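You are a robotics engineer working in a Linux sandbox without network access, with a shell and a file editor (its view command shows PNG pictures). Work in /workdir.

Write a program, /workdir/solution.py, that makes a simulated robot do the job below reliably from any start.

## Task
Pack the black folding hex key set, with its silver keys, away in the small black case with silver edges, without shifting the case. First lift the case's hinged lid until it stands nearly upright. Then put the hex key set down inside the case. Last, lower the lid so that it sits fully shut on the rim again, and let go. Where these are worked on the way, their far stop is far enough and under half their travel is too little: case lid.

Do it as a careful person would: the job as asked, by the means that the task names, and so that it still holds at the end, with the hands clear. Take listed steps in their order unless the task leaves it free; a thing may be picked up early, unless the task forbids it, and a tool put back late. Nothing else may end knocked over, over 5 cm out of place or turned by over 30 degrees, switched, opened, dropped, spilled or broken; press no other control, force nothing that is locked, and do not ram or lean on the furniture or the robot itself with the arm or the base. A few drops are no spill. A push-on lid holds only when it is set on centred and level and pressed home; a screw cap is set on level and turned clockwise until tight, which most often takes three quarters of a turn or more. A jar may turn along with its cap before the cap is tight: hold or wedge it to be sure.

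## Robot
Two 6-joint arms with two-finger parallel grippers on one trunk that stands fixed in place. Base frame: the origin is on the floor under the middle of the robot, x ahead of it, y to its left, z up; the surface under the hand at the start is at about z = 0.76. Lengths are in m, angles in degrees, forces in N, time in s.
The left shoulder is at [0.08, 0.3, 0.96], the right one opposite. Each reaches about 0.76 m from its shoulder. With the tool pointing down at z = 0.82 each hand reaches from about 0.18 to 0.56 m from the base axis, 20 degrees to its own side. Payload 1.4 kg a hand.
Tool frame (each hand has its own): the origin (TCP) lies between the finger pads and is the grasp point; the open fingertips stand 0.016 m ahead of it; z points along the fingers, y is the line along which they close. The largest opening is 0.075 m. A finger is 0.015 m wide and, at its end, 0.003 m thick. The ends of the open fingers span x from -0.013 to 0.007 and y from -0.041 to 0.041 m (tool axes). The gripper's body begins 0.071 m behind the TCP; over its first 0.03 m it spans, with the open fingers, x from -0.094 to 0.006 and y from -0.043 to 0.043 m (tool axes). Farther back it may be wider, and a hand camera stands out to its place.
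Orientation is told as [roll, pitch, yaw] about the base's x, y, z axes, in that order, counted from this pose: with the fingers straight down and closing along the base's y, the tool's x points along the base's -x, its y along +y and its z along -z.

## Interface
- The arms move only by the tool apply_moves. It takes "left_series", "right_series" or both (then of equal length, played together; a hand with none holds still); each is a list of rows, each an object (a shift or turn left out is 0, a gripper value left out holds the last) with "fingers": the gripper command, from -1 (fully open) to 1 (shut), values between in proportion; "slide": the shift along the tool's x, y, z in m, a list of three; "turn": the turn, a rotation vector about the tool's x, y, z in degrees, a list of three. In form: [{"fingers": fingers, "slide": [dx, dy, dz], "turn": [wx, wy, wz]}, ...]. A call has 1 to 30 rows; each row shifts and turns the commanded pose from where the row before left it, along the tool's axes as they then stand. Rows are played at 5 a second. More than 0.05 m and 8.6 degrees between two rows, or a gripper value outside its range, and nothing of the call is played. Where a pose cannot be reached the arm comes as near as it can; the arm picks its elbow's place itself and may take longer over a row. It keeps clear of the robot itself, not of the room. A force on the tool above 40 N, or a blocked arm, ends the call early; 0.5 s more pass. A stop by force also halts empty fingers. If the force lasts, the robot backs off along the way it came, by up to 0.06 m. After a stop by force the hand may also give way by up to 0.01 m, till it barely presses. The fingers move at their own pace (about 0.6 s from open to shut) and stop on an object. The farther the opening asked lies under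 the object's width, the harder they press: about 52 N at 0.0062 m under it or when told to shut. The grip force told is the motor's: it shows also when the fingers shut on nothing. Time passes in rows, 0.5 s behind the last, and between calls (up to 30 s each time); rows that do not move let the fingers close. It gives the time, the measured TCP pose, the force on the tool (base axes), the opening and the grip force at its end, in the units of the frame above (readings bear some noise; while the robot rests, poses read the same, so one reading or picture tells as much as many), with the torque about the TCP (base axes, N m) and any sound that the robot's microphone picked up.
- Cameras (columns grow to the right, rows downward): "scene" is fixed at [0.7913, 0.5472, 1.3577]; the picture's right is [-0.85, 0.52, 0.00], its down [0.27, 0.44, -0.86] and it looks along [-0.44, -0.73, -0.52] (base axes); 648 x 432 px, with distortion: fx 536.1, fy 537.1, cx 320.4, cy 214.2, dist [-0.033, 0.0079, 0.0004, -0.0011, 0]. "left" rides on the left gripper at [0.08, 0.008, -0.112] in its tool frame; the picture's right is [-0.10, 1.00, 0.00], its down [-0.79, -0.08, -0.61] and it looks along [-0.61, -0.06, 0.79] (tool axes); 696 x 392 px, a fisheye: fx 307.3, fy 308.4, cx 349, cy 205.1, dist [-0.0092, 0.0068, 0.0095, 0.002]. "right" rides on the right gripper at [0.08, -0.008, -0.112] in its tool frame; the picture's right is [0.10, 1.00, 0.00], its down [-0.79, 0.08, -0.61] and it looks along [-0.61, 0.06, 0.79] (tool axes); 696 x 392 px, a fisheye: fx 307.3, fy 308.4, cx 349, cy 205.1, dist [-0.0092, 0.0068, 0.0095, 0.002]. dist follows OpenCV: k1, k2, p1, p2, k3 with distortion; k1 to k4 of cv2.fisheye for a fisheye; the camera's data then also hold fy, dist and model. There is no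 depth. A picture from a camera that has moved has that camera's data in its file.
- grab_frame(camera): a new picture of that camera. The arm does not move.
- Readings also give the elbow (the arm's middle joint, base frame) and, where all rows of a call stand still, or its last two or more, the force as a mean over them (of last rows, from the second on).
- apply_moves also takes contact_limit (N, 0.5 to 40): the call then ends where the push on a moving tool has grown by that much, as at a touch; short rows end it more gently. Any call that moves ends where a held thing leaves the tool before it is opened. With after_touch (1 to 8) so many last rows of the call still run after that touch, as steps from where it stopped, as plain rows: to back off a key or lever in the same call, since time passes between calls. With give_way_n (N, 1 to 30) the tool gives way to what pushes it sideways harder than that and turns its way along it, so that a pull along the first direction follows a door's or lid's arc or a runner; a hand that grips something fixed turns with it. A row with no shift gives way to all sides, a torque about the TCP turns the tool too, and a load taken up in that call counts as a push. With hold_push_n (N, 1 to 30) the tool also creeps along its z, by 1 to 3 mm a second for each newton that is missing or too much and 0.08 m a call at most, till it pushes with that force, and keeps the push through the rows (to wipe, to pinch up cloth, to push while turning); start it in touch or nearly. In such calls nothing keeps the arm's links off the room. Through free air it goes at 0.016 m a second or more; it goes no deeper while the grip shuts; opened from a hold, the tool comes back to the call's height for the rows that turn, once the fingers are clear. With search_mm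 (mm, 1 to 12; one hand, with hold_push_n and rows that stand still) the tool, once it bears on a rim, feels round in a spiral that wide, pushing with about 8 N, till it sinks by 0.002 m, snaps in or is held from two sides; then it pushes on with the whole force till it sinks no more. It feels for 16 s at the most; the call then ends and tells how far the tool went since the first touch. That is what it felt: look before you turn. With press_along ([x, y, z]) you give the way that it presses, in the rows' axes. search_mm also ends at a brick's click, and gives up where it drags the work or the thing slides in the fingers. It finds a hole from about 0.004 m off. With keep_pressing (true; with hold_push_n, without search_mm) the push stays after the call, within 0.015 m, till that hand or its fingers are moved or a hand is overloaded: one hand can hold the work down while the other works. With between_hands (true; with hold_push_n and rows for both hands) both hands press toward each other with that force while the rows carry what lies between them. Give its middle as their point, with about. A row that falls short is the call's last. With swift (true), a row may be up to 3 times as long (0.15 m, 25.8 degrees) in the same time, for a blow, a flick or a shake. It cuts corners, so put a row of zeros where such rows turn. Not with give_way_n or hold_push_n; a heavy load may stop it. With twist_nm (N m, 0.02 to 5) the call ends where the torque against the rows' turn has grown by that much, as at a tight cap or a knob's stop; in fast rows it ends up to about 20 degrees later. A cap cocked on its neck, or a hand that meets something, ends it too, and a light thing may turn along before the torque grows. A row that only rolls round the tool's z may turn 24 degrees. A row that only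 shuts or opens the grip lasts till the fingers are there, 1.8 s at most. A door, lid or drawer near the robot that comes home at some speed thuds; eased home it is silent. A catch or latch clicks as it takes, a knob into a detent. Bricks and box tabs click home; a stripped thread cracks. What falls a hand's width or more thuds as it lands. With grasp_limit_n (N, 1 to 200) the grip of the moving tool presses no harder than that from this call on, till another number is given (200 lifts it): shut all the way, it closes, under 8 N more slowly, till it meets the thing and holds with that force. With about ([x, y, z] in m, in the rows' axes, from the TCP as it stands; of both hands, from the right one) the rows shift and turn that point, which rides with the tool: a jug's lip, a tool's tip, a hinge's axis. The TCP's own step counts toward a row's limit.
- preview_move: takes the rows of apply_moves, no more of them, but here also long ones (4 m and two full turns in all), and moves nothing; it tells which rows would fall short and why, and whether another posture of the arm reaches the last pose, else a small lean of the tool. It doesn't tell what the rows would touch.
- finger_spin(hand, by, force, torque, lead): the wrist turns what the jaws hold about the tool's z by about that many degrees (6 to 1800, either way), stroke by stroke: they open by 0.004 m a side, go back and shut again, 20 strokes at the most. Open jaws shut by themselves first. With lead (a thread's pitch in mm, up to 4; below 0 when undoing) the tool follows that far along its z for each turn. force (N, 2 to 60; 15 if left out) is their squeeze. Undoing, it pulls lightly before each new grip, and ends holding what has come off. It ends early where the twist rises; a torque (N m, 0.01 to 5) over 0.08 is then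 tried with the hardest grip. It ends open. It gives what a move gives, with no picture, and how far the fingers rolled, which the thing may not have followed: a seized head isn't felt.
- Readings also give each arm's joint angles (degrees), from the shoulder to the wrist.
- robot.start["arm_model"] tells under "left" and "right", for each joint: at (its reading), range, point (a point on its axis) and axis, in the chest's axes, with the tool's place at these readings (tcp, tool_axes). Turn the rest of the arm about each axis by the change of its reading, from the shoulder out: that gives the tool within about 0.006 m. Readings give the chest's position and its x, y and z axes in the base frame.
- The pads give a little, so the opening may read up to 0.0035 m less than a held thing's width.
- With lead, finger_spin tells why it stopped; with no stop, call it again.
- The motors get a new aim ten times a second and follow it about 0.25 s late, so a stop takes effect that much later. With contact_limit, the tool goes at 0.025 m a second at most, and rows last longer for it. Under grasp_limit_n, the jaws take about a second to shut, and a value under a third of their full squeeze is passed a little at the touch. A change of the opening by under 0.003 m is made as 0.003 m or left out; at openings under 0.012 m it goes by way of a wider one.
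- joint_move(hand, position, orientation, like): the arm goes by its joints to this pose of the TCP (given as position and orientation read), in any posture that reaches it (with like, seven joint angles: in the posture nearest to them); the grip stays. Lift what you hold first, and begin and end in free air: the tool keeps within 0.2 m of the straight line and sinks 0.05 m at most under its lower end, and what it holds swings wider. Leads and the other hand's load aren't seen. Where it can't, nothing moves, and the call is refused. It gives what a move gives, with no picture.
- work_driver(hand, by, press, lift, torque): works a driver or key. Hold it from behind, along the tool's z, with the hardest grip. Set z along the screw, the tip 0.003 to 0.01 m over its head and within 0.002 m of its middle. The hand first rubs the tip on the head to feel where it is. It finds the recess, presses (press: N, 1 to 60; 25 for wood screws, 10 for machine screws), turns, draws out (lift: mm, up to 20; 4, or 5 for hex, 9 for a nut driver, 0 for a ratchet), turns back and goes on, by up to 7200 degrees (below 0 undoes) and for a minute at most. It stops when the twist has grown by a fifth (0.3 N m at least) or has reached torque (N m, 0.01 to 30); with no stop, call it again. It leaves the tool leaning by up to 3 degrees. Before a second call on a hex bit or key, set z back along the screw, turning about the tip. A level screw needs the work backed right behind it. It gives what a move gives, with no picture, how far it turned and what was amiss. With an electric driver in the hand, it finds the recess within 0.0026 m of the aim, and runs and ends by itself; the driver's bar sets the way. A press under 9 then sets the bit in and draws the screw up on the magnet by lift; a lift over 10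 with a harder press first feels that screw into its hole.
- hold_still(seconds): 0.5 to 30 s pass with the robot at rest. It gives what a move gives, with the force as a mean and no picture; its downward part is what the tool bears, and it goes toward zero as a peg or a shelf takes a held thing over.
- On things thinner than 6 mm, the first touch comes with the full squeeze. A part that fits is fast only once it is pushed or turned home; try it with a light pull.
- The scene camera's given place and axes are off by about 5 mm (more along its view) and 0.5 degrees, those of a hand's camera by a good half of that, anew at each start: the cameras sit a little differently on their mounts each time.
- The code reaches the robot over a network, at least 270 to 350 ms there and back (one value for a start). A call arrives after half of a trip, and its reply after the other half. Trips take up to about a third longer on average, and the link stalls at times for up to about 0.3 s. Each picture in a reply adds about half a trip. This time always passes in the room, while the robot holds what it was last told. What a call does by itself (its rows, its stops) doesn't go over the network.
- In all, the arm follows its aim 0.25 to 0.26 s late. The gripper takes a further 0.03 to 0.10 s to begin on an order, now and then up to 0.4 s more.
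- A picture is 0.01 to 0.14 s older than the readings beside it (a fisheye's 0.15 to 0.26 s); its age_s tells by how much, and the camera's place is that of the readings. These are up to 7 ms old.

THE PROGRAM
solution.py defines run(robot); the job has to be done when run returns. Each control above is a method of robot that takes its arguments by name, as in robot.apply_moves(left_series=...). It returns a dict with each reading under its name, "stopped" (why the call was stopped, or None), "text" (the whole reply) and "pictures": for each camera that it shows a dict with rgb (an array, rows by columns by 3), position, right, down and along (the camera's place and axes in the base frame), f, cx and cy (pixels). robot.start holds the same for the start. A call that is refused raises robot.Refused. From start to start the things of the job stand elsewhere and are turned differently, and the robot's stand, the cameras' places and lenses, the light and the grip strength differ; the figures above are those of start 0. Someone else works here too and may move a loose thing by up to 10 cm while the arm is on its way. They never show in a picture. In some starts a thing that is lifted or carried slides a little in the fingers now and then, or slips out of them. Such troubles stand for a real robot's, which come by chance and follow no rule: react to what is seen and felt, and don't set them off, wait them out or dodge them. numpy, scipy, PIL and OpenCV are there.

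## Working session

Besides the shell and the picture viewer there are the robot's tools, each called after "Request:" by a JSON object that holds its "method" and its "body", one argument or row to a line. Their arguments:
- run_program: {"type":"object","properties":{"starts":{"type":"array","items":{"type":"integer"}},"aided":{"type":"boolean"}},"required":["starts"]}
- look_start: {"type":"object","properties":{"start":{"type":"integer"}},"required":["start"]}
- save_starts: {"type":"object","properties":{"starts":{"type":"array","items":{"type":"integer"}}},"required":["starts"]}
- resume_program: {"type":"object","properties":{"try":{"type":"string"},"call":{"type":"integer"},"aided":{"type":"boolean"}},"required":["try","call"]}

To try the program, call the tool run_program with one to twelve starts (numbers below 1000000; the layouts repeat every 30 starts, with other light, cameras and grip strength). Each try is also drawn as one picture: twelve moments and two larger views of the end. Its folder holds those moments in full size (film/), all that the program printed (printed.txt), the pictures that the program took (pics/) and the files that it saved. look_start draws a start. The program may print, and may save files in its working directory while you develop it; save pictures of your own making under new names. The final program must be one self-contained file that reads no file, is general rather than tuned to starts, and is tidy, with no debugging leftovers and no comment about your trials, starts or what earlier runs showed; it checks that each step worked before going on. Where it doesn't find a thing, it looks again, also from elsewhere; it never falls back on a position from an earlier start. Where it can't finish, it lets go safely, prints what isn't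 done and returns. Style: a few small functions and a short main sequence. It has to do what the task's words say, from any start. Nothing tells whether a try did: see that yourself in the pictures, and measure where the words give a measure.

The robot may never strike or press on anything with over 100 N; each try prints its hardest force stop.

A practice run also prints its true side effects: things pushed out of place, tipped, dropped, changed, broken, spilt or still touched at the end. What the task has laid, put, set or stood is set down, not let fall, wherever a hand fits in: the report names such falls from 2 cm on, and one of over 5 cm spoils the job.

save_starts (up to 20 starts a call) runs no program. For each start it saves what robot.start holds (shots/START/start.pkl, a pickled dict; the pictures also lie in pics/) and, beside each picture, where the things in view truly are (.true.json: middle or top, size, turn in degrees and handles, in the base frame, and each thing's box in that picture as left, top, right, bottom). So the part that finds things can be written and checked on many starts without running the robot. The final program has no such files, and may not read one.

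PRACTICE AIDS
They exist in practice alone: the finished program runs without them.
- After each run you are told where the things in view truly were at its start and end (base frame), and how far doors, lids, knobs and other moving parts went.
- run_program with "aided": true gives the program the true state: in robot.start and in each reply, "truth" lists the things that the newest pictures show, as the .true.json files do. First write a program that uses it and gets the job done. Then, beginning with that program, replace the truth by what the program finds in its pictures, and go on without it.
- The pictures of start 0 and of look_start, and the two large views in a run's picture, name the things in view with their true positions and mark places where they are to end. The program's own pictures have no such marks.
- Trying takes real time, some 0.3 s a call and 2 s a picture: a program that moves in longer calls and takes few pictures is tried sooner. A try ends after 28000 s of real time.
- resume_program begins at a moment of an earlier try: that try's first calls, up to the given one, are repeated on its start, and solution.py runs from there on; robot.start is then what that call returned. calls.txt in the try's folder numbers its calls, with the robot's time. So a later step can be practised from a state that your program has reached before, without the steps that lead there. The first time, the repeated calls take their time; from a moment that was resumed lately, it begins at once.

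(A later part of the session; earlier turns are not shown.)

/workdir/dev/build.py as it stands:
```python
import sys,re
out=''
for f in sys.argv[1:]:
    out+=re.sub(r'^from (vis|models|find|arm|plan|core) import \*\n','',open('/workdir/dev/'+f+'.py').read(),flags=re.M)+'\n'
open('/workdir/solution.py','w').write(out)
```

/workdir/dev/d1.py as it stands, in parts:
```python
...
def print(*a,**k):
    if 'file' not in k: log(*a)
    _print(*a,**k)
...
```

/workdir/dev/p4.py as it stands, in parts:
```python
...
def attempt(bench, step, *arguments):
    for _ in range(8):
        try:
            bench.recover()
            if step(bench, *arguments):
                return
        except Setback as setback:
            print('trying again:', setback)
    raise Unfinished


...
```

View /workdir/viz/a.png

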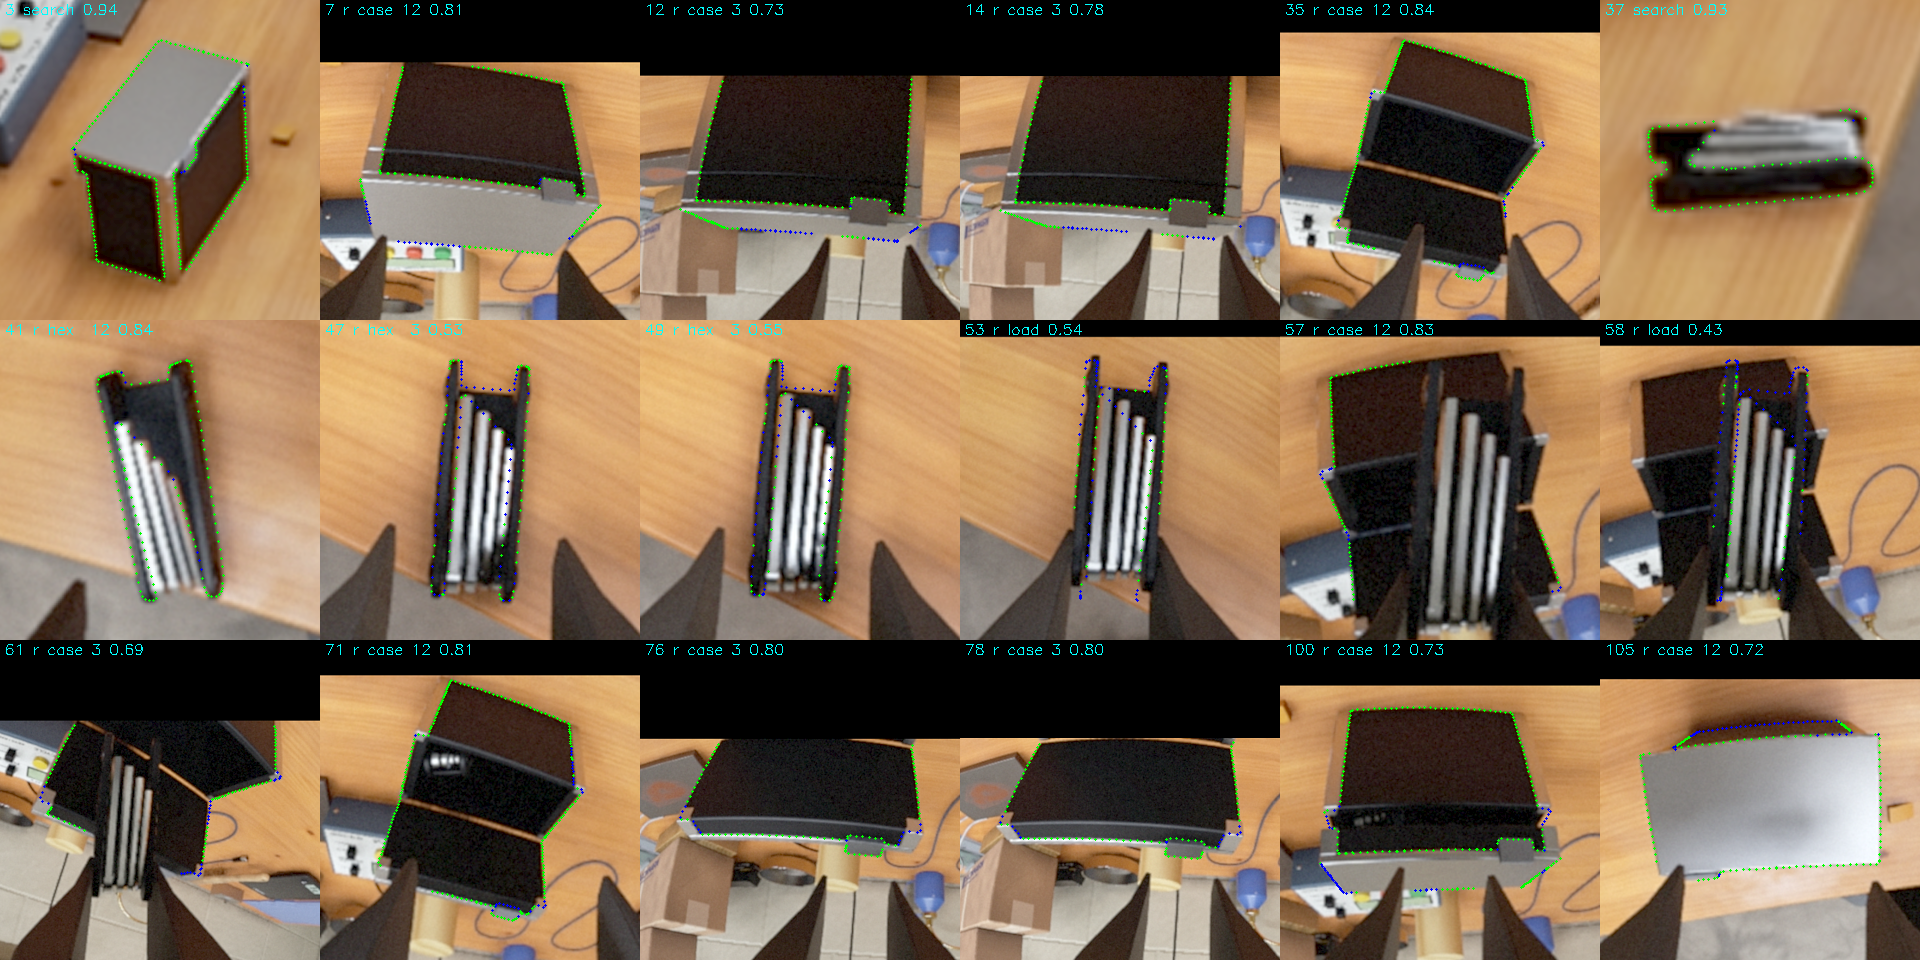

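```bash
cd /workdir; cat > solution.py <<'EOF'
def run(robot):
    robot.apply_moves(right_series=[{'fingers':-0.2}])
    r=robot.hold_still(seconds=3)
    print(r['text'][-300:])
    robot.grab_frame(camera='right')
EOF
```

```text
(no output)
```

Request:
{"method": "resume_program", "body": {
  "try": "runs/013_start21",
  "call": 63,
  "aided": true
}}

```text
start 21: the program ran to its end; ended at 131 s after 3 calls; force stops 0; side effects: none; picture: runs/014_start21/film.png
truly, at the start (base frame, m): case lid middle [0.466, -0.167, 0.861], turned to -0.0 degrees (shut 0.0, open 88.0); folding hex key set middle [0.513, 0.016, 0.77], turned 157.0 degrees; instrument case middle [0.466, -0.168, 0.805], turned -142.0 degrees; mode switch middle [0.491, -0.386, 0.823], slid to 0.0 (shut 0.0, open 0.016); cycle key middle [0.518, -0.356, 0.82], slid to -0.0 (shut 0.0, open 0.003); close key middle [0.541, -0.333, 0.82], slid to -0.0 (shut 0.0, open 0.003); printed wedge middle [0.347, -0.204, 0.764], turned -135.0 degrees; open key middle [0.564, -0.31, 0.82], slid to -0.0 (shut 0.0, open 0.003); driver power switch middle [0.52, -0.416, 0.823], slid to 0.0 (shut 0.0, open 0.016); claw driver middle [0.537, -0.368, 0.788], turned -135.0 degrees; steel base plate middle [0.39, -0.491, 0.766], turned -135.0 degrees; thickest hex key middle [0.513, 0.024, 0.779], turned to 3.8 degrees (shut 0.0, open 180.0); thick hex key middle [0.507, 0.019, 0.781], turned to 9.0 degrees (shut 0.0, open 180.0); thin hex key middle [0.501, 0.016, 0.782], turned to 13.0 degrees (shut 0.0, open 180.0); wooden test cylinder middle [0.689, -0.414, 0.815], turned -135.0 degrees; thinnest hex key middle [0.496, 0.013, 0.782], turned to 17.0 degrees (shut 0.0, open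 180.0)
truly, at the end (base frame, m): case lid middle [0.492, -0.204, 0.889], turned to 82.5 degrees (shut 0.0, open 88.0); folding hex key set middle [0.442, -0.21, 0.812], turned -103.0 degrees; instrument case middle [0.465, -0.169, 0.805], turned -142.0 degrees; thinnest hex key middle [0.438, -0.196, 0.827], turned to 16.7 degrees (shut 0.0, open 180.0); thin hex key middle [0.436, -0.2, 0.823], turned to 12.5 degrees (shut 0.0, open 180.0); thick hex key middle [0.434, -0.205, 0.819], turned to 7.6 degrees (shut 0.0, open 180.0); thickest hex key middle [0.432, -0.212, 0.816], turned to 1.2 degrees (shut 0.0, open 180.0); printed wedge middle [0.347, -0.204, 0.764], turned -135.0 degrees; open key middle [0.564, -0.31, 0.82], slid to -0.0 (shut 0.0, open 0.003); close key middle [0.541, -0.333, 0.82], slid to -0.0 (shut 0.0, open 0.003); cycle key middle [0.518, -0.356, 0.82], slid to -0.0 (shut 0.0, open 0.003); mode switch middle [0.491, -0.386, 0.823], slid to 0.0 (shut 0.0, open 0.016); claw driver middle [0.537, -0.368, 0.788], turned -135.0 degrees; driver power switch middle [0.52, -0.416, 0.823], slid to 0.0 (shut 0.0, open 0.016); socket middle [0.631, 0.023, 0.774], turned -135.0 degrees; wooden test cylinder middle [0.689, -0.414, 0.815], turned -135.0 degrees
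truly, parts that move: case lid turns from 0 (shut) to 88 (open) degrees: -0 at the start, -0 to 82.5 on the way, 82.5 at the end; mode switch slides from 0 (shut) to 16 (open) mm: 0 at the start, 0 to 0 on the way, 0 at the end; cycle key slides from 0 (shut) to 3 (open) mm: -0 at the start, -0 to -0 on the way, -0 at the end; close key slides from 0 (shut) to 3 (open) mm: -0 at the start, -0 to -0 on the way, -0 at the end; open key slides from 0 (shut) to 3 (open) mm: -0 at the start, -0 to -0 on the way, -0 at the end; driver power switch slides from 0 (shut) to 16 (open) mm: 0 at the start, 0 to 0 on the way, 0 at the end; thickest hex key turns from 0 (shut) to 180 (open) degrees: 3.8 at the start, 1.2 to 3.8 on the way, 1.2 at the end; thick hex key turns from 0 (shut) to 180 (open) degrees: 9 at the start, 7.6 to 9 on the way, 7.6 at the end
-1.37]
right_wrist_torque: [0.02, 0.0, 0.02]
right_finger_gap: 0.0448
right_finger_force: 0.1
right_joint angles: [31.4, 17.9, 0.0, 97.1, 42.4, 134.7, 46.3]
right_elbow: [0.146, -0.247, 1.2112]
chest position: [-0.0001, -0.0001, 0.9599]
chest axes: [[1.0, 0.0, 0.0], [0.0, 1.0, 0.0], [0.0, 0.0, 1.0]]
```

```bash
cd /workdir; cat > dev/x1.py <<'EOF'
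PLACINGS = [-90, -35, -180, -0.03, -0.02], [270, 35, 180, 0.03, 0.02]
_p0=placing
def placing(case,load,x):
    d,a,c=_p0(case,load,x)
    return a,a,c
EOF
sed -i 's/for _ in range(8):/for _ in range(4):/' dev/p4.py
python3 dev/build.py p1 p2 p3 p4 x1 d1
```

```text
(no output)
```

Request:
{"method": "run_program", "body": {
  "starts": [21,11,8],
  "aided": true
}}

```text
start 21: the program ran to its end; ended at 327 s after 184 calls; force stops 0; side effects: none; picture: runs/015_start21/film.png
truly, at the start (base frame, m): case lid middle [0.466, -0.167, 0.861], turned to -0.0 degrees (shut 0.0, open 88.0); folding hex key set middle [0.513, 0.016, 0.77], turned 157.0 degrees; instrument case middle [0.466, -0.168, 0.805], turned -142.0 degrees; mode switch middle [0.491, -0.386, 0.823], slid to 0.0 (shut 0.0, open 0.016); cycle key middle [0.518, -0.356, 0.82], slid to -0.0 (shut 0.0, open 0.003); close key middle [0.541, -0.333, 0.82], slid to -0.0 (shut 0.0, open 0.003); printed wedge middle [0.347, -0.204, 0.764], turned -135.0 degrees; open key middle [0.564, -0.31, 0.82], slid to -0.0 (shut 0.0, open 0.003); driver power switch middle [0.52, -0.416, 0.823], slid to 0.0 (shut 0.0, open 0.016); claw driver middle [0.537, -0.368, 0.788], turned -135.0 degrees; steel base plate middle [0.39, -0.491, 0.766], turned -135.0 degrees; thickest hex key middle [0.513, 0.024, 0.779], turned to 3.8 degrees (shut 0.0, open 180.0); thick hex key middle [0.507, 0.019, 0.781], turned to 9.0 degrees (shut 0.0, open 180.0); thin hex key middle [0.501, 0.016, 0.782], turned to 13.0 degrees (shut 0.0, open 180.0); wooden test cylinder middle [0.689, -0.414, 0.815], turned -135.0 degrees; thinnest hex key middle [0.496, 0.013, 0.782], turned to 17.0 degrees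 (shut 0.0, open 180.0)
truly, at the end (base frame, m): case lid middle [0.467, -0.173, 0.861], turned to -0.0 degrees (shut 0.0, open 88.0); instrument case middle [0.467, -0.173, 0.805], turned -144.0 degrees; printed wedge middle [0.347, -0.204, 0.764], turned -135.0 degrees; mode switch middle [0.491, -0.386, 0.823], slid to 0.0 (shut 0.0, open 0.016); cycle key middle [0.518, -0.356, 0.82], slid to -0.0 (shut 0.0, open 0.003); close key middle [0.541, -0.333, 0.82], slid to -0.0 (shut 0.0, open 0.003); driver power switch middle [0.52, -0.416, 0.823], slid to 0.0 (shut 0.0, open 0.016); steel base plate middle [0.39, -0.491, 0.766], turned -135.0 degrees; open key middle [0.564, -0.31, 0.82], slid to -0.0 (shut 0.0, open 0.003); claw driver middle [0.537, -0.368, 0.788], turned -135.0 degrees
truly, parts that move: case lid turns from 0 (shut) to 88 (open) degrees: -0 at the start, -0 to 74.6 on the way, -0 at the end; mode switch slides from 0 (shut) to 16 (open) mm: 0 at the start, 0 to 0 on the way, 0 at the end; cycle key slides from 0 (shut) to 3 (open) mm: -0 at the start, -0 to -0 on the way, -0 at the end; close key slides from 0 (shut) to 3 (open) mm: -0 at the start, -0 to -0 on the way, -0 at the end; open key slides from 0 (shut) to 3 (open) mm: -0 at the start, -0 to -0 on the way, -0 at the end; driver power switch slides from 0 (shut) to 16 (open) mm: 0 at the start, 0 to 0 on the way, 0 at the end; thickest hex key turns from 0 (shut) to 180 (open) degrees: 3.8 at the start, 0.2 to 3.8 on the way, 0.2 at the end; thick hex key turns from 0 (shut) to 180 (open) degrees: 9 at the start, 7 to 9 on the way, 7 at the end
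trying again: stopped in row 3 (right hand): the held thing left the tool; the commanded pose is now the measured one
trying again: stopped in row 4 (right hand): the held thing left the tool; the commanded pose is now the measured one
trying again: stopped in row 6 (left hand): the held thing left the tool; the commanded pose is now the measured one

start 11: the program ran to its end; ended at 280 s after 145 calls; force stops 0; side effects: none; picture: runs/015_start11/film.png
truly, at the start (base frame, m): case lid middle [0.708, 0.055, 0.861], turned to -0.0 degrees (shut 0.0, open 88.0); folding hex key set middle [0.53, 0.107, 0.77], turned -9.0 degrees; instrument case middle [0.708, 0.054, 0.805], turned -146.0 degrees; mode switch middle [0.455, -0.351, 0.823], slid to 0.0 (shut 0.0, open 0.016); cycle key middle [0.482, -0.321, 0.82], slid to -0.0 (shut 0.0, open 0.003); close key middle [0.506, -0.298, 0.82], slid to -0.0 (shut 0.0, open 0.003); driver power switch middle [0.485, -0.38, 0.823], slid to 0.0 (shut 0.0, open 0.016); claw driver middle [0.502, -0.332, 0.788], turned -135.0 degrees; open key middle [0.529, -0.274, 0.82], slid to -0.0 (shut 0.0, open 0.003); printed wedge middle [0.312, -0.169, 0.764], turned -135.0 degrees; steel base plate middle [0.354, -0.456, 0.766], turned -135.0 degrees; thinnest hex key middle [0.546, 0.113, 0.782], turned to 17.0 degrees (shut 0.0, open 180.0); thin hex key middle [0.541, 0.11, 0.782], turned to 13.0 degrees (shut 0.0, open 180.0); thick hex key middle [0.537, 0.105, 0.781], turned to 9.0 degrees (shut 0.0, open 180.0); thickest hex key middle [0.532, 0.099, 0.779], turned to 3.8 degrees (shut 0.0, open 180.0); wooden test cylinder middle [0.654, -0.378, 0.815], turned -135.0 degrees
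truly, at the end (base frame, m): case lid middle [0.645, -0.008, 0.861], turned to -0.0 degrees (shut 0.0, open 88.0); folding hex key set middle [0.662, -0.016, 0.78], turned 22.0 degrees; instrument case middle [0.645, -0.009, 0.805], turned -148.0 degrees; mode switch middle [0.455, -0.351, 0.823], slid to 0.0 (shut 0.0, open 0.016); cycle key middle [0.482, -0.321, 0.82], slid to -0.0 (shut 0.0, open 0.003); printed wedge middle [0.312, -0.169, 0.764], turned -135.0 degrees; driver power switch middle [0.485, -0.38, 0.823], slid to 0.0 (shut 0.0, open 0.016); close key middle [0.506, -0.298, 0.82], slid to -0.0 (shut 0.0, open 0.003); steel base plate middle [0.354, -0.456, 0.766], turned -135.0 degrees; open key middle [0.529, -0.274, 0.82], slid to -0.0 (shut 0.0, open 0.003); claw driver middle [0.502, -0.332, 0.788], turned -135.0 degrees; plain carton middle [0.413, -0.694, 1.02], turned -107.0 degrees; flat mailer middle [0.439, -0.612, 0.781], turned -107.0 degrees; supply carton middle [0.423, -0.689, 0.894], turned -107.0 degrees; wooden test cylinder middle [0.654, -0.378, 0.815], turned -135.0 degrees
truly, parts that move: case lid turns from 0 (shut) to 88 (open) degrees: -0 at the start, -0 to 85.5 on the way, -0 at the end; mode switch slides from 0 (shut) to 16 (open) mm: 0 at the start, 0 to 0 on the way, 0 at the end; cycle key slides from 0 (shut) to 3 (open) mm: -0 at the start, -0 to -0 on the way, -0 at the end; close key slides from 0 (shut) to 3 (open) mm: -0 at the start, -0 to -0 on the way, -0 at the end; driver power switch slides from 0 (shut) to 16 (open) mm: 0 at the start, 0 to 0 on the way, 0 at the end; open key slides from 0 (shut) to 3 (open) mm: -0 at the start, -0 to -0 on the way, -0 at the end; thinnest hex key turns from 0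 (shut) to 180 (open) degrees: 17 at the start, 13.3 to 17 on the way, 13.3 at the end; thin hex key turns from 0 (shut) to 180 (open) degrees: 13 at the start, 12.2 to 13 on the way, 12.2 at the end
trying again: the case was not where it had been
trying again: the case was not where it had been

start 8: the program ran to its end; ended at 380 s after 184 calls; force stops 0; side effects: meter case was pushed out of place; picture: runs/015_start8/film.png
truly, at the start (base frame, m): case lid middle [0.728, 0.059, 0.861], turned to -0.0 degrees (shut 0.0, open 88.0); folding hex key set middle [0.554, -0.016, 0.77], turned 95.0 degrees; instrument case middle [0.728, 0.059, 0.805], turned 93.0 degrees; cycle key middle [0.482, -0.392, 0.82], slid to -0.0 (shut 0.0, open 0.003); close key middle [0.506, -0.368, 0.82], slid to -0.0 (shut 0.0, open 0.003); mode switch middle [0.455, -0.421, 0.823], slid to 0.0 (shut 0.0, open 0.016); open key middle [0.529, -0.345, 0.82], slid to -0.0 (shut 0.0, open 0.003); printed wedge middle [0.312, -0.24, 0.764], turned -135.0 degrees; claw driver middle [0.502, -0.403, 0.788], turned -135.0 degrees; driver power switch middle [0.485, -0.451, 0.823], slid to 0.0 (shut 0.0, open 0.016); steel base plate middle [0.354, -0.527, 0.766], turned -135.0 degrees; wooden test cylinder middle [0.654, -0.449, 0.815], turned -135.0 degrees; thin hex key middle [0.549, -0.005, 0.782], turned to 13.0 degrees (shut 0.0, open 180.0); thick hex key middle [0.555, -0.008, 0.781], turned to 9.0 degrees (shut 0.0, open 180.0); thinnest hex key middle [0.544, -0.002, 0.782], turned to 17.0 degrees (shut 0.0, open 180.0); thickest hex key middle [0.561, -0.011, 0.779], turned to 3.8 degrees (shut 0.0, open 180.0)
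truly, at the end (base frame, m): case lid middle [0.675, 0.082, 0.861], turned to -0.0 degrees (shut 0.0, open 88.0); instrument case middle [0.675, 0.082, 0.805], turned 72.0 degrees; printed wedge middle [0.312, -0.24, 0.764], turned -135.0 degrees; mode switch middle [0.455, -0.421, 0.823], slid to 0.0 (shut 0.0, open 0.016); cycle key middle [0.482, -0.392, 0.82], slid to -0.0 (shut 0.0, open 0.003); close key middle [0.506, -0.368, 0.82], slid to -0.0 (shut 0.0, open 0.003); driver power switch middle [0.485, -0.451, 0.823], slid to 0.0 (shut 0.0, open 0.016); open key middle [0.529, -0.345, 0.82], slid to -0.0 (shut 0.0, open 0.003); claw driver middle [0.502, -0.403, 0.788], turned -135.0 degrees; steel base plate middle [0.354, -0.527, 0.766], turned -135.0 degrees
truly, parts that move: case lid turns from 0 (shut) to 88 (open) degrees: -0 at the start, -0 to 88 on the way, -0 at the end; cycle key slides from 0 (shut) to 3 (open) mm: -0 at the start, -0 to -0 on the way, -0 at the end; close key slides from 0 (shut) to 3 (open) mm: -0 at the start, -0 to -0 on the way, -0 at the end; mode switch slides from 0 (shut) to 16 (open) mm: 0 at the start, 0 to 0 on the way, 0 at the end; open key slides from 0 (shut) to 3 (open) mm: -0 at the start, -0 to -0 on the way, -0 at the end; driver power switch slides from 0 (shut) to 16 (open) mm: 0 at the start, 0 to 0 on the way, 0 at the end; thin hex key turns from 0 (shut) to 180 (open) degrees: 13 at the start, 12.8 to 13 on the way, 12.8 at the end; thick hex key turns from 0 (shut) to 180 (open) degrees: 9 at the start, 8.3 to 9 on the way, 8.3 at the end
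trying again: stopped in row 4 (left hand): the held thing left the tool; the commanded pose is now the measured one
trying again: stopped in row 13 (right hand): the arm was blocked; the commanded pose is now the measured one
trying again: stopped in row 24 (right hand): the arm was blocked (hand on something outside); the commanded pose is now the measured one
trying again: the case was not where it had been
trying again: stopped in row 1 (left hand): the arm was blocked (hand on the other arm); the commanded pose is now the measured one
trying again: stopped in row 5 (left hand): the held thing left the tool; the commanded pose is now the measured one
```

```bash
cd /workdir/runs/; cut -c1-150 015_start21/log.txt | sed -n 1,75p | sed 's/hex \[.*//' 
```

```text
[3] search case 0 q0.94 [469.5 -177.9 760.1 218.0 -0.4 0.1 -0.0 0.0]
[3] plan pinch right 0.2 86.0 [55.9 0.0 -0.4 0.2]
[4] r grip 0.075 {} -> 0.075 lid -0 case [0.0 0.0 0.0] y0 
[6] r travel [36.0 22.0 77.0 59.0 -35.0 84.0] [0.1 0.2 -0.4 0.6 -0.5 0.4]
[7] r case 12 q0.79 [] [-4.1 16.2 4.2 -0.5 0.7 -2.6 -0.8 0.0] a0.0 lid -0 case [0.0 0.0 0.0] y0 
[7] plan pinch right 0.2 86.0 [53.9 0.1 -0.6 0.2]
[8] r grip 0.034 {} -> 0.0341 lid -0 case [0.0 0.0 0.0] y0 
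[10] r travel [44.0 44.0 53.0 77.0 -55.0 102.0] [-0.1 0.2 0.1 -0.1 -0.3 0.0]
[11]   move [-0.4 2.4 -1.3] 34.1 [3.5 5.2 -0.8] lid -0 case [0.0 0.0 0.0] y0 
[12] r case 3 q0.71 [] [-0.1 -0.3 0.4 -0.0 0.1 -0.3 -0.0 0.0] a0.0 lid -0 case [0.0 0.0 0.0] y0 
[13]   move [0.2 -1.9 -1.4] 34.1 [3.5 5.4 0.1] lid -0 case [0.0 0.0 0.0] y0 
[14] r case 3 q0.78 [] [0.1 -0.8 -0.0 -0.0 -0.1 -0.2 -0.0 0.0] a0.0 lid -0 case [0.0 0.0 0.0] y0 
[15]   move [-0.5 0.5 1.2] 34.1 [5.7 9.0 0.5] lid -0 case [0.0 0.0 0.0] y0 
[16]   move [0.3 2.0 1.3] 34.1 [2.9 5.0 0.5] lid -0 case [0.0 0.0 0.0] y0 
[17] r grip 0 {'force': 6} -> 0.0198 lid 0 case [0.0 0.0 0.0] y-1 
[18]   move [-1.0 1.1 -4.0] 19.9 [0.2 0.7 -3.2] lid 3 case [0.0 0.0 0.0] y-1 
[19]   move [0.2 0.0 -1.5] 19.9 [0.3 2.1 -3.3] lid 11 case [0.0 0.0 0.0] y-1 
[20]   move [0.6 -1.0 1.5] 19.8 [4.1 6.3 -1.3] lid 19 case [0.0 0.0 0.0] y0 
[21]   move [-1.2 1.0 0.0] 19.8 [-1.9 -1.3 -3.1] lid 22 case [0.0 0.0 0.0] y0 
[22] STOP stopped in row 3 (right hand): the held thing left the tool; the commanded pose is now the measured one
[22] trying again: stopped in row 3 (right hand): the held thing left the tool; the commanded pose is now the measured one
[23] r grip 0.034 {} -> 0.0335 lid 22 case [0.0 0.0 0.0] y0 
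[24]   move [0.8 -1.5 -0.8] 33.5 [-3.3 -4.1 -1.7] lid 22 case [0.0 0.0 0.0] y0 
[24] plan pinch right 0.1 86.0 [33.3 0.4 -1.0 -0.0]
[25] r grip 0.075 {} -> 0.0749 lid 22 case [0.0 0.0 0.0] y0 
[27] r travel [30.0 24.0 63.0 69.0 -22.0 77.0] [-0.0 -0.3 0.3 0.1 -0.1 -0.1]
[28] r case 12 q0.79 [0.53] [0.4 -2.1 -1.7 -0.3 -0.5 0.3 -0.0 -3.4] a21.6 lid 22 case [0.0 0.0 0.0] y0 
[28] plan pinch right 0.1 86.0 [38.8 0.1 -0.7 0.1]
[29] r grip 0.034 {} -> 0.034 lid 22 case [0.0 0.0 0.0] y0 
[31] r travel [35.0 38.0 49.0 76.0 -40.0 89.0] [0.2 0.7 -0.3 0.2 -0.3 0.3]
[32]   move [0.9 1.2 0.5] 34.0 [3.2 4.2 0.4] lid 22 case [0.0 0.0 0.0] y0 
[33] r case 3 q0.70 [] [0.2 2.7 -2.2 0.0 0.2 0.1 0.0 3.3] a24.9 lid 22 case [0.0 0.0 0.0] y0 
[34]   move [0.8 -1.1 2.4] 34.0 [2.9 3.1 1.4] lid 22 case [0.0 0.0 0.0] y0 
[35] r case 3 q0.70 [] [0.3 -0.7 -0.1 0.1 -0.1 0.1 0.1 -0.3] a24.6 lid 22 case [0.0 0.0 0.0] y0 
[37]   move [0.5 0.2 1.1] 34.0 [-4.4 -2.8 -0.9] lid 22 case [0.0 0.0 0.0] y0 
[38]   move [-0.4 2.2 0.3] 34.0 [2.0 1.7 2.3] lid 20 case [0.0 0.0 0.0] y-1 
[39] r grip 0 {'force': 6} -> 0.0197 lid 15 case [-0.2 1.4 0.0] y-1 
[40]   move [-0.8 1.1 -4.5] 19.8 [-0.3 0.7 -2.4] lid 21 case [-0.3 2.8 0.0] y-1 
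[41]   move [-0.7 0.3 -0.2] 19.7 [-0.8 1.2 -2.1] lid 31 case [-0.2 1.4 0.0] y-1 
[42]   move [0.2 -0.7 1.8] 19.7 [-3.7 -1.3 -0.6] lid 40 case [-0.2 1.4 0.0] y-1 
[43]   move [-1.1 1.1 1.1] 19.7 [-6.3 -1.5 -1.6] lid 45 case [-0.2 1.4 0.0] y-1 
[44]   move [1.0 -1.6 0.9] 19.7 [-2.7 0.6 0.8] lid 46 case [-0.5 4.2 2.0] y-1 
[45]   move [-0.5 -0.2 -0.9] 19.7 [-10.5 -4.8 -3.7] lid 47 case [-0.1 6.4 3.0] y-1 
[46]   move [-0.4 -0.6 0.8] 19.7 [-7.6 -2.9 -2.3] lid 52 case [0.5 7.2 4.0] y-1 
[47]   move [0.2 -1.6 2.2] 19.7 [-4.9 -1.5 0.0] lid 52 case [0.2 10.0 6.0] y-1 
[48]   move [-0.6 -0.8 2.8] 19.7 [-3.4 -0.6 0.4] lid 52 case [-0.1 12.8 7.0] y-1 
[49] r grip 0.034 {} -> 0.0337 lid 37 case [0.2 -1.4 0.0] y-1 
[50]   move [3.0 0.9 -3.7] 33.7 [-0.6 0.5 -0.6] lid 37 case [0.2 -1.4 0.0] y-1 
[52] r travel [33.0 22.0 58.0 76.0 -22.0 70.0] [0.0 -0.4 0.4 -0.1 -0.2 -0.2]
[53] r case 12 q0.65 [0.65] [-2.3 2.1 -1.1 0.3 -0.4 -0.2 0.0 -15.6] a39.4 lid 37 case [0.2 -1.4 0.0] y-1 
[54] r grip 0.034 {} -> 0.0337 lid 37 case [0.2 -1.4 0.0] y-1 
[54] plan pinch right 0.1 86.0 [33.6 0.4 -0.7 0.0]
[55] r grip 0.075 {} -> 0.0749 lid 37 case [0.2 -1.4 0.0] y-1 
[57] r travel [30.0 24.0 62.0 71.0 -22.0 76.0] [-0.1 -0.0 -0.1 -0.0 0.1 0.1]
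[58] r case 12 q0.81 [0.57] [0.6 -2.1 2.4 -0.5 -0.1 -0.1 -0.1 -1.9] a38.1 lid 37 case [0.2 -1.4 0.0] y-1 
[58] plan pinch right 0.1 86.0 [35.2 0.7 -0.0 0.0]
[59] r grip 0.034 {} -> 0.034 lid 37 case [0.2 -1.4 0.0] y-1 
[61] r travel [32.0 38.0 44.0 77.0 -37.0 83.0] [0.1 0.2 -0.5 0.4 -0.3 0.0]
[62]   move [0.4 1.7 -3.1] 34.0 [4.6 3.9 1.2] lid 37 case [0.2 -1.4 0.0] y-1 
[63] r case 3 q0.68 [] [1.2 -0.0 -0.7 -0.3 0.1 -0.2 -0.1 1.9] a40.0 lid 37 case [0.2 -1.4 0.0] y-1 
[64]   move [0.4 -0.7 -0.2] 34.0 [6.4 6.0 1.4] lid 37 case [0.2 -1.4 0.0] y-1 
[65] r case 3 q0.67 [] [1.5 -1.5 0.5 -0.1 -0.1 0.0 0.0 -0.6] a39.5 lid 37 case [0.2 -1.4 0.0] y-1 
[66]   move [-0.8 -0.2 -1.2] 34.0 [1.5 2.4 2.1] lid 37 case [0.2 -1.4 0.0] y-1 
[67]   move [0.4 -0.9 0.6] 34.0 [-6.1 -3.5 -0.1] lid 36 case [0.2 -1.4 0.0] y-1 
[68] r grip 0 {'force': 6} -> 0.0198 lid 36 case [0.2 -1.4 0.0] y-1 
[69]   move [-2.0 2.4 -2.2] 19.8 [-0.3 0.3 -2.5] lid 39 case [0.2 -1.4 0.0] y-1 
[70]   move [-0.3 -0.5 -0.2] 19.8 [-1.3 -0.5 -3.3] lid 48 case [0.2 -1.4 0.0] y-1 
[71]   move [-1.5 1.0 -1.2] 19.7 [-10.7 -3.3 -4.0] lid 54 case [0.2 -1.4 0.0] y-1 
[72] STOP stopped in row 4 (right hand): the held thing left the tool; the commanded pose is now the measured one
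[72] trying again: stopped in row 4 (right hand): the held thing left the tool; the commanded pose is now the measured one
[73] r grip 0.034 {} -> 0.034 lid 55 case [0.8 -0.6 0.0] y-1 
[74]   move [-1.1 0.5 -2.9] 34.0 [-10.4 -6.9 -5.2] lid 55 case [0.8 -0.6 0.0] y-1 
[74] plan pinch right 0.1 86.0 [36.5 0.7 -0.6 0.1]
[75] r grip 0.075 {} -> 0.075 lid 55 case [0.8 -0.6 0.0] y-1 
[77] r travel [33.0 24.0 58.0 75.0 -24.0 74.0] [-0.1 -0.6 0.3 -0.0 0.3 -0.1]
```

```bash
cd /workdir/runs/; cut -c1-170 015_start11/log.txt | grep -v "  move" | grep -v travel | sed -n 1,75p 
```

```text
[3] search case 0 q0.76 [714.9 41.5 759.8 572.8 -0.2 -0.0 0.0 0.0]
[3] plan hook left 2.6 86.0 [9.3 17.4 -97.8 0.1 0.5]
[4] l grip 0.075 {} -> 0.075 lid -0 case [0.0 0.0 0.0] y0 hex [117.9 -143.5 10.0] y137 t0
[7] l case 12 q0.65 [] [-6.6 12.3 4.0 0.2 -0.9 -0.5 1.4 0.0] a0.0 lid -0 case [0.0 0.0 0.0] y0 hex [117.9 -143.5 10.0] y137 t0
[7] plan hook left 2.4 86.0 [6.8 16.3 -95.4 0.1 0.9]
[8] l grip 0 {} -> 0.0 lid -0 case [0.0 0.0 0.0] y0 hex [117.9 -143.5 10.0] y137 t0
[12] l case 3 q0.09 [] [-2.0 1.8 -8.8 0.1 0.2 0.2 -0.0 0.0] a0.0 lid -0 case [88.3 16.4 0.0] y-1 hex [32.4 -159.4 10.0] y138 t0
[12] trying again: the case was not where it had been
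[13] l grip 0.034 {} -> 0.034 lid -0 case [88.3 16.4 0.0] y-1 hex [32.4 -159.4 10.0] y138 t0
[14] plan hook left 2.4 86.0 [6.8 16.3 -95.4 0.1 0.9]
[15] l grip 0.075 {} -> 0.0749 lid -0 case [88.3 16.4 0.0] y-1 hex [32.4 -159.4 10.0] y138 t0
[18] l case 12 q0.12 [] [18.2 -36.4 25.3 0.9 -0.5 -0.4 0.0 0.0] a0.0 lid -0 case [88.3 16.4 0.0] y-1 hex [32.4 -159.4 10.0] y138 t0
[19] search case 0 q0.76 [649.0 -22.6 759.9 572.4 -0.1 -0.1 0.0 0.0]
[19] trying again: the case was not where it had been
[19] plan pinch left 1.0 86.0 [60.1 1.3 -0.4 -0.2]
[20] l grip 0.075 {} -> 0.0749 lid -0 case [88.3 16.4 0.0] y-1 hex [32.4 -159.4 10.0] y138 t0
[23] l case 12 q0.89 [] [-5.3 11.3 4.7 0.1 -0.2 -0.0 0.0 0.0] a0.0 lid -0 case [88.3 16.4 0.0] y-1 hex [32.4 -159.4 10.0] y138 t0
[23] plan pinch left 0.8 86.0 [61.9 1.0 -0.4 -0.2]
[24] l grip 0.034 {} -> 0.0335 lid -0 case [88.3 16.4 0.0] y-1 hex [32.4 -159.4 10.0] y138 t0
[28] l case 3 q0.65 [] [-1.8 0.8 -1.6 -0.1 -0.0 0.1 -0.1 0.0] a0.0 lid -0 case [88.3 16.4 0.0] y-1 hex [32.4 -159.4 10.0] y138 t0
[30] l case 3 q0.83 [] [0.3 -0.2 -0.0 0.0 0.1 -0.0 0.0 0.0] a0.0 lid -0 case [88.3 16.4 0.0] y-1 hex [32.4 -159.4 10.0] y138 t0
[33] l grip 0 {'force': 6} -> 0.0198 lid -0 case [86.6 17.6 0.0] y-2 hex [36.9 -159.8 10.0] y139 t0
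[47] l grip 0.034 {} -> 0.0338 lid 34 case [87.4 13.4 0.0] y-1 hex [33.2 -156.3 10.0] y138 t0
[51] l case 12 q0.79 [0.78] [0.6 2.8 -1.3 0.9 -0.0 -0.1 0.1 -4.8] a35.2 lid 34 case [87.4 13.4 0.0] y-1 hex [33.2 -156.3 10.0] y138 t0
[52] l grip 0.034 {} -> 0.0338 lid 34 case [87.4 13.4 0.0] y-1 hex [33.2 -156.3 10.0] y138 t0
[52] plan pinch left 0.8 86.0 [72.6 1.2 -1.0 -0.1]
[53] l grip 0.075 {} -> 0.075 lid 34 case [87.4 13.4 0.0] y-1 hex [33.2 -156.3 10.0] y138 t0
[56] l case 12 q0.75 [0.73] [1.9 -2.5 0.3 -0.4 -0.2 0.2 -0.0 -4.5] a35.5 lid 34 case [87.4 13.4 0.0] y-1 hex [33.2 -156.3 10.0] y138 t0
[56] plan pinch left 0.8 86.0 [75.2 1.2 -1.0 -0.0]
[57] l grip 0.034 {} -> 0.0335 lid 34 case [87.4 13.4 0.0] y-1 hex [33.2 -156.3 10.0] y138 t0
[61] l case 3 q0.62 [] [-3.7 1.1 -0.7 -0.3 0.3 -0.1 -0.3 4.7] a40.2 lid 34 case [87.4 13.4 0.0] y-1 hex [33.2 -156.3 10.0] y138 t0
[63] l case 3 q0.64 [] [0.3 0.7 1.4 -0.1 -0.6 0.9 -0.1 -5.5] a34.7 lid 34 case [87.4 13.4 0.0] y-1 hex [33.2 -156.3 10.0] y138 t0
[67] l grip 0 {'force': 6} -> 0.0196 lid 33 case [86.9 16.2 0.0] y-2 hex [36.6 -158.5 10.0] y139 t0
[76] l grip 0.034 {} -> 0.0335 lid 85 case [86.9 16.2 0.0] y-2 hex [36.6 -158.5 10.0] y139 t0
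[80] l case 12 q0.83 [0.76] [4.6 -3.9 -2.9 -1.0 0.3 -0.5 -0.1 -0.9] a83.1 lid 85 case [86.9 16.2 0.0] y-2 hex [36.6 -158.5 10.0] y139 t0
[81] l grip 0.034 {} -> 0.0335 lid 85 case [86.9 16.2 0.0] y-2 hex [36.6 -158.5 10.0] y139 t0
[82] search hex key set 0 q0.90 [537.0 91.6 759.9 351.0 -0.0 0.0 0.0 0.0]
[82] pickplan left 13.8 [27.9 -21.2 1.0 4.5 168.0 -33.2 -12.7 7.6 -2.9]
[82] pickplan right 16.8 [36.6 -39.3 0.3 12.0 170.1 -23.9 -10.6 7.4 -4.9]
[83] l grip 0.075 {} -> 0.075 lid 85 case [86.9 16.2 0.0] y-2 hex [36.6 -158.5 10.0] y139 t0
[86] l hex  12 q0.81 [] [-6.7 15.1 3.9 0.4 -0.0 0.0 0.1 0.0] a0.0 lid 85 case [86.9 16.2 0.0] y-2 hex [36.6 -158.5 10.0] y139 t0
[86] pickplan left 11.7 [37.0 -22.5 0.4 1.4 170.2 -34.8 -12.7 5.9 -4.0]
[87] l grip 0.05 {} -> 0.05 lid 85 case [86.9 16.2 0.0] y-2 hex [36.6 -158.5 10.0] y139 t0
[92] l hex  3 q0.68 [] [-1.3 -2.0 0.1 -0.3 -0.1 0.1 -0.1 0.0] a0.0 lid 85 case [86.9 16.2 0.0] y-2 hex [36.6 -158.5 10.0] y139 t0
[95] l hex  3 q0.66 [] [-0.6 -0.3 -1.3 -0.1 -0.0 0.1 -0.0 0.0] a0.0 lid 85 case [86.9 16.2 0.0] y-2 hex [36.6 -158.5 10.0] y139 t0
[97] l grip 0 {'force': 30} -> 0.0306 lid 85 case [86.9 16.2 0.0] y-2 hex [37.4 -159.0 10.0] y139 t0
[99] l load q0.75 [] [-2.7 0.4 0.5 0.8 -0.5 -0.3]  lid 85 case [86.9 16.2 0.0] y-2 hex [37.4 -159.0 45.0] y139 t1
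[99] placing [168.6 -35.0 -12.5 12.8 -4.6] low 102 mid [12.8 -4.6 138.7]
[102] l case 12 q0.67 [0.52] [4.4 1.0 3.2 0.8 0.1 -0.3 0.1 2.7] a86.7 lid 85 case [86.9 16.2 0.0] y-2 hex [121.1 -68.6 197.0] y154 t19
[103] l load q0.57 [] [0.3 -0.0 0.2 -0.0 0.4 -0.1]  lid 85 case [86.9 16.2 0.0] y-2 hex [121.1 -68.6 197.0] y154 t19
[103] placing [166.7 -34.9 -14.0 6.2 0.4] low 102 mid [6.2 0.4 138.9]
[106] l case 3 q0.59 [] [-2.7 -0.1 3.5 0.1 -0.3 0.3 0.0 -0.4] a86.3 lid 85 case [86.9 16.2 0.0] y-2 hex [3.8 2.3 139.0] y167 t38
[106] placing [166.7 -34.9 -14.0 6.2 0.4] low 110 mid [6.2 0.4 146.9]
[109] l grip 0.039 {} -> 0.0386 lid 86 case [87.5 17.0 0.0] y-2 hex [-10.7 14.9 20.0] y170 t90
[110] plan push right 0.7 -3.0 [38.0 19.2 0.5 0.3 0.6]
[111] r grip 0.075 {} -> 0.075 lid 86 case [87.5 17.0 0.0] y-2 hex [-10.7 14.9 20.0] y170 t90
[115] r case 12 q0.66 [0.65] [4.3 7.7 -0.7 0.0 2.2 -1.8 0.3 12.6] a82.6 lid 86 case [87.5 17.0 0.0] y-2 hex [-10.7 14.9 20.0] y170 t90
[115] plan push right 0.7 -3.0 [38.3 21.1 -3.5 0.4 0.3]
[116] r grip 0 {} -> 0.0 lid 86 case [87.5 17.0 0.0] y-2 hex [-10.7 14.9 20.0] y170 t90
[120] r case 3 q0.61 [] [-7.3 -6.2 4.9 -0.8 0.3 -0.5 0.1 0.4] a83.0 lid 86 case [87.5 17.0 0.0] y-2 hex [-10.7 14.9 20.0] y170 t90
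[122] r case 3 q0.64 [] [-1.2 1.0 1.2 -0.1 0.2 -0.2 0.0 0.3] a83.3 lid 86 case [87.5 17.0 0.0] y-2 hex [-10.7 14.9 20.0] y170 t90
[138] r grip 0.034 {} -> 0.0338 lid -0 case [87.5 17.0 0.0] y-2 hex [-10.7 14.9 20.0] y170 t90
[142] r case 12 q0.76 [0.76] [0.6 4.9 1.2 0.5 -0.5 -0.6 0.1 -12.2] a-0.2 lid -0 case [87.5 17.0 0.0] y-2 hex [-10.7 14.9 20.0] y170 t90
[145] end lid -0 case [87.5 17.0 0.0] y-2 hex [-10.7 14.9 20.0] y170 t90
```

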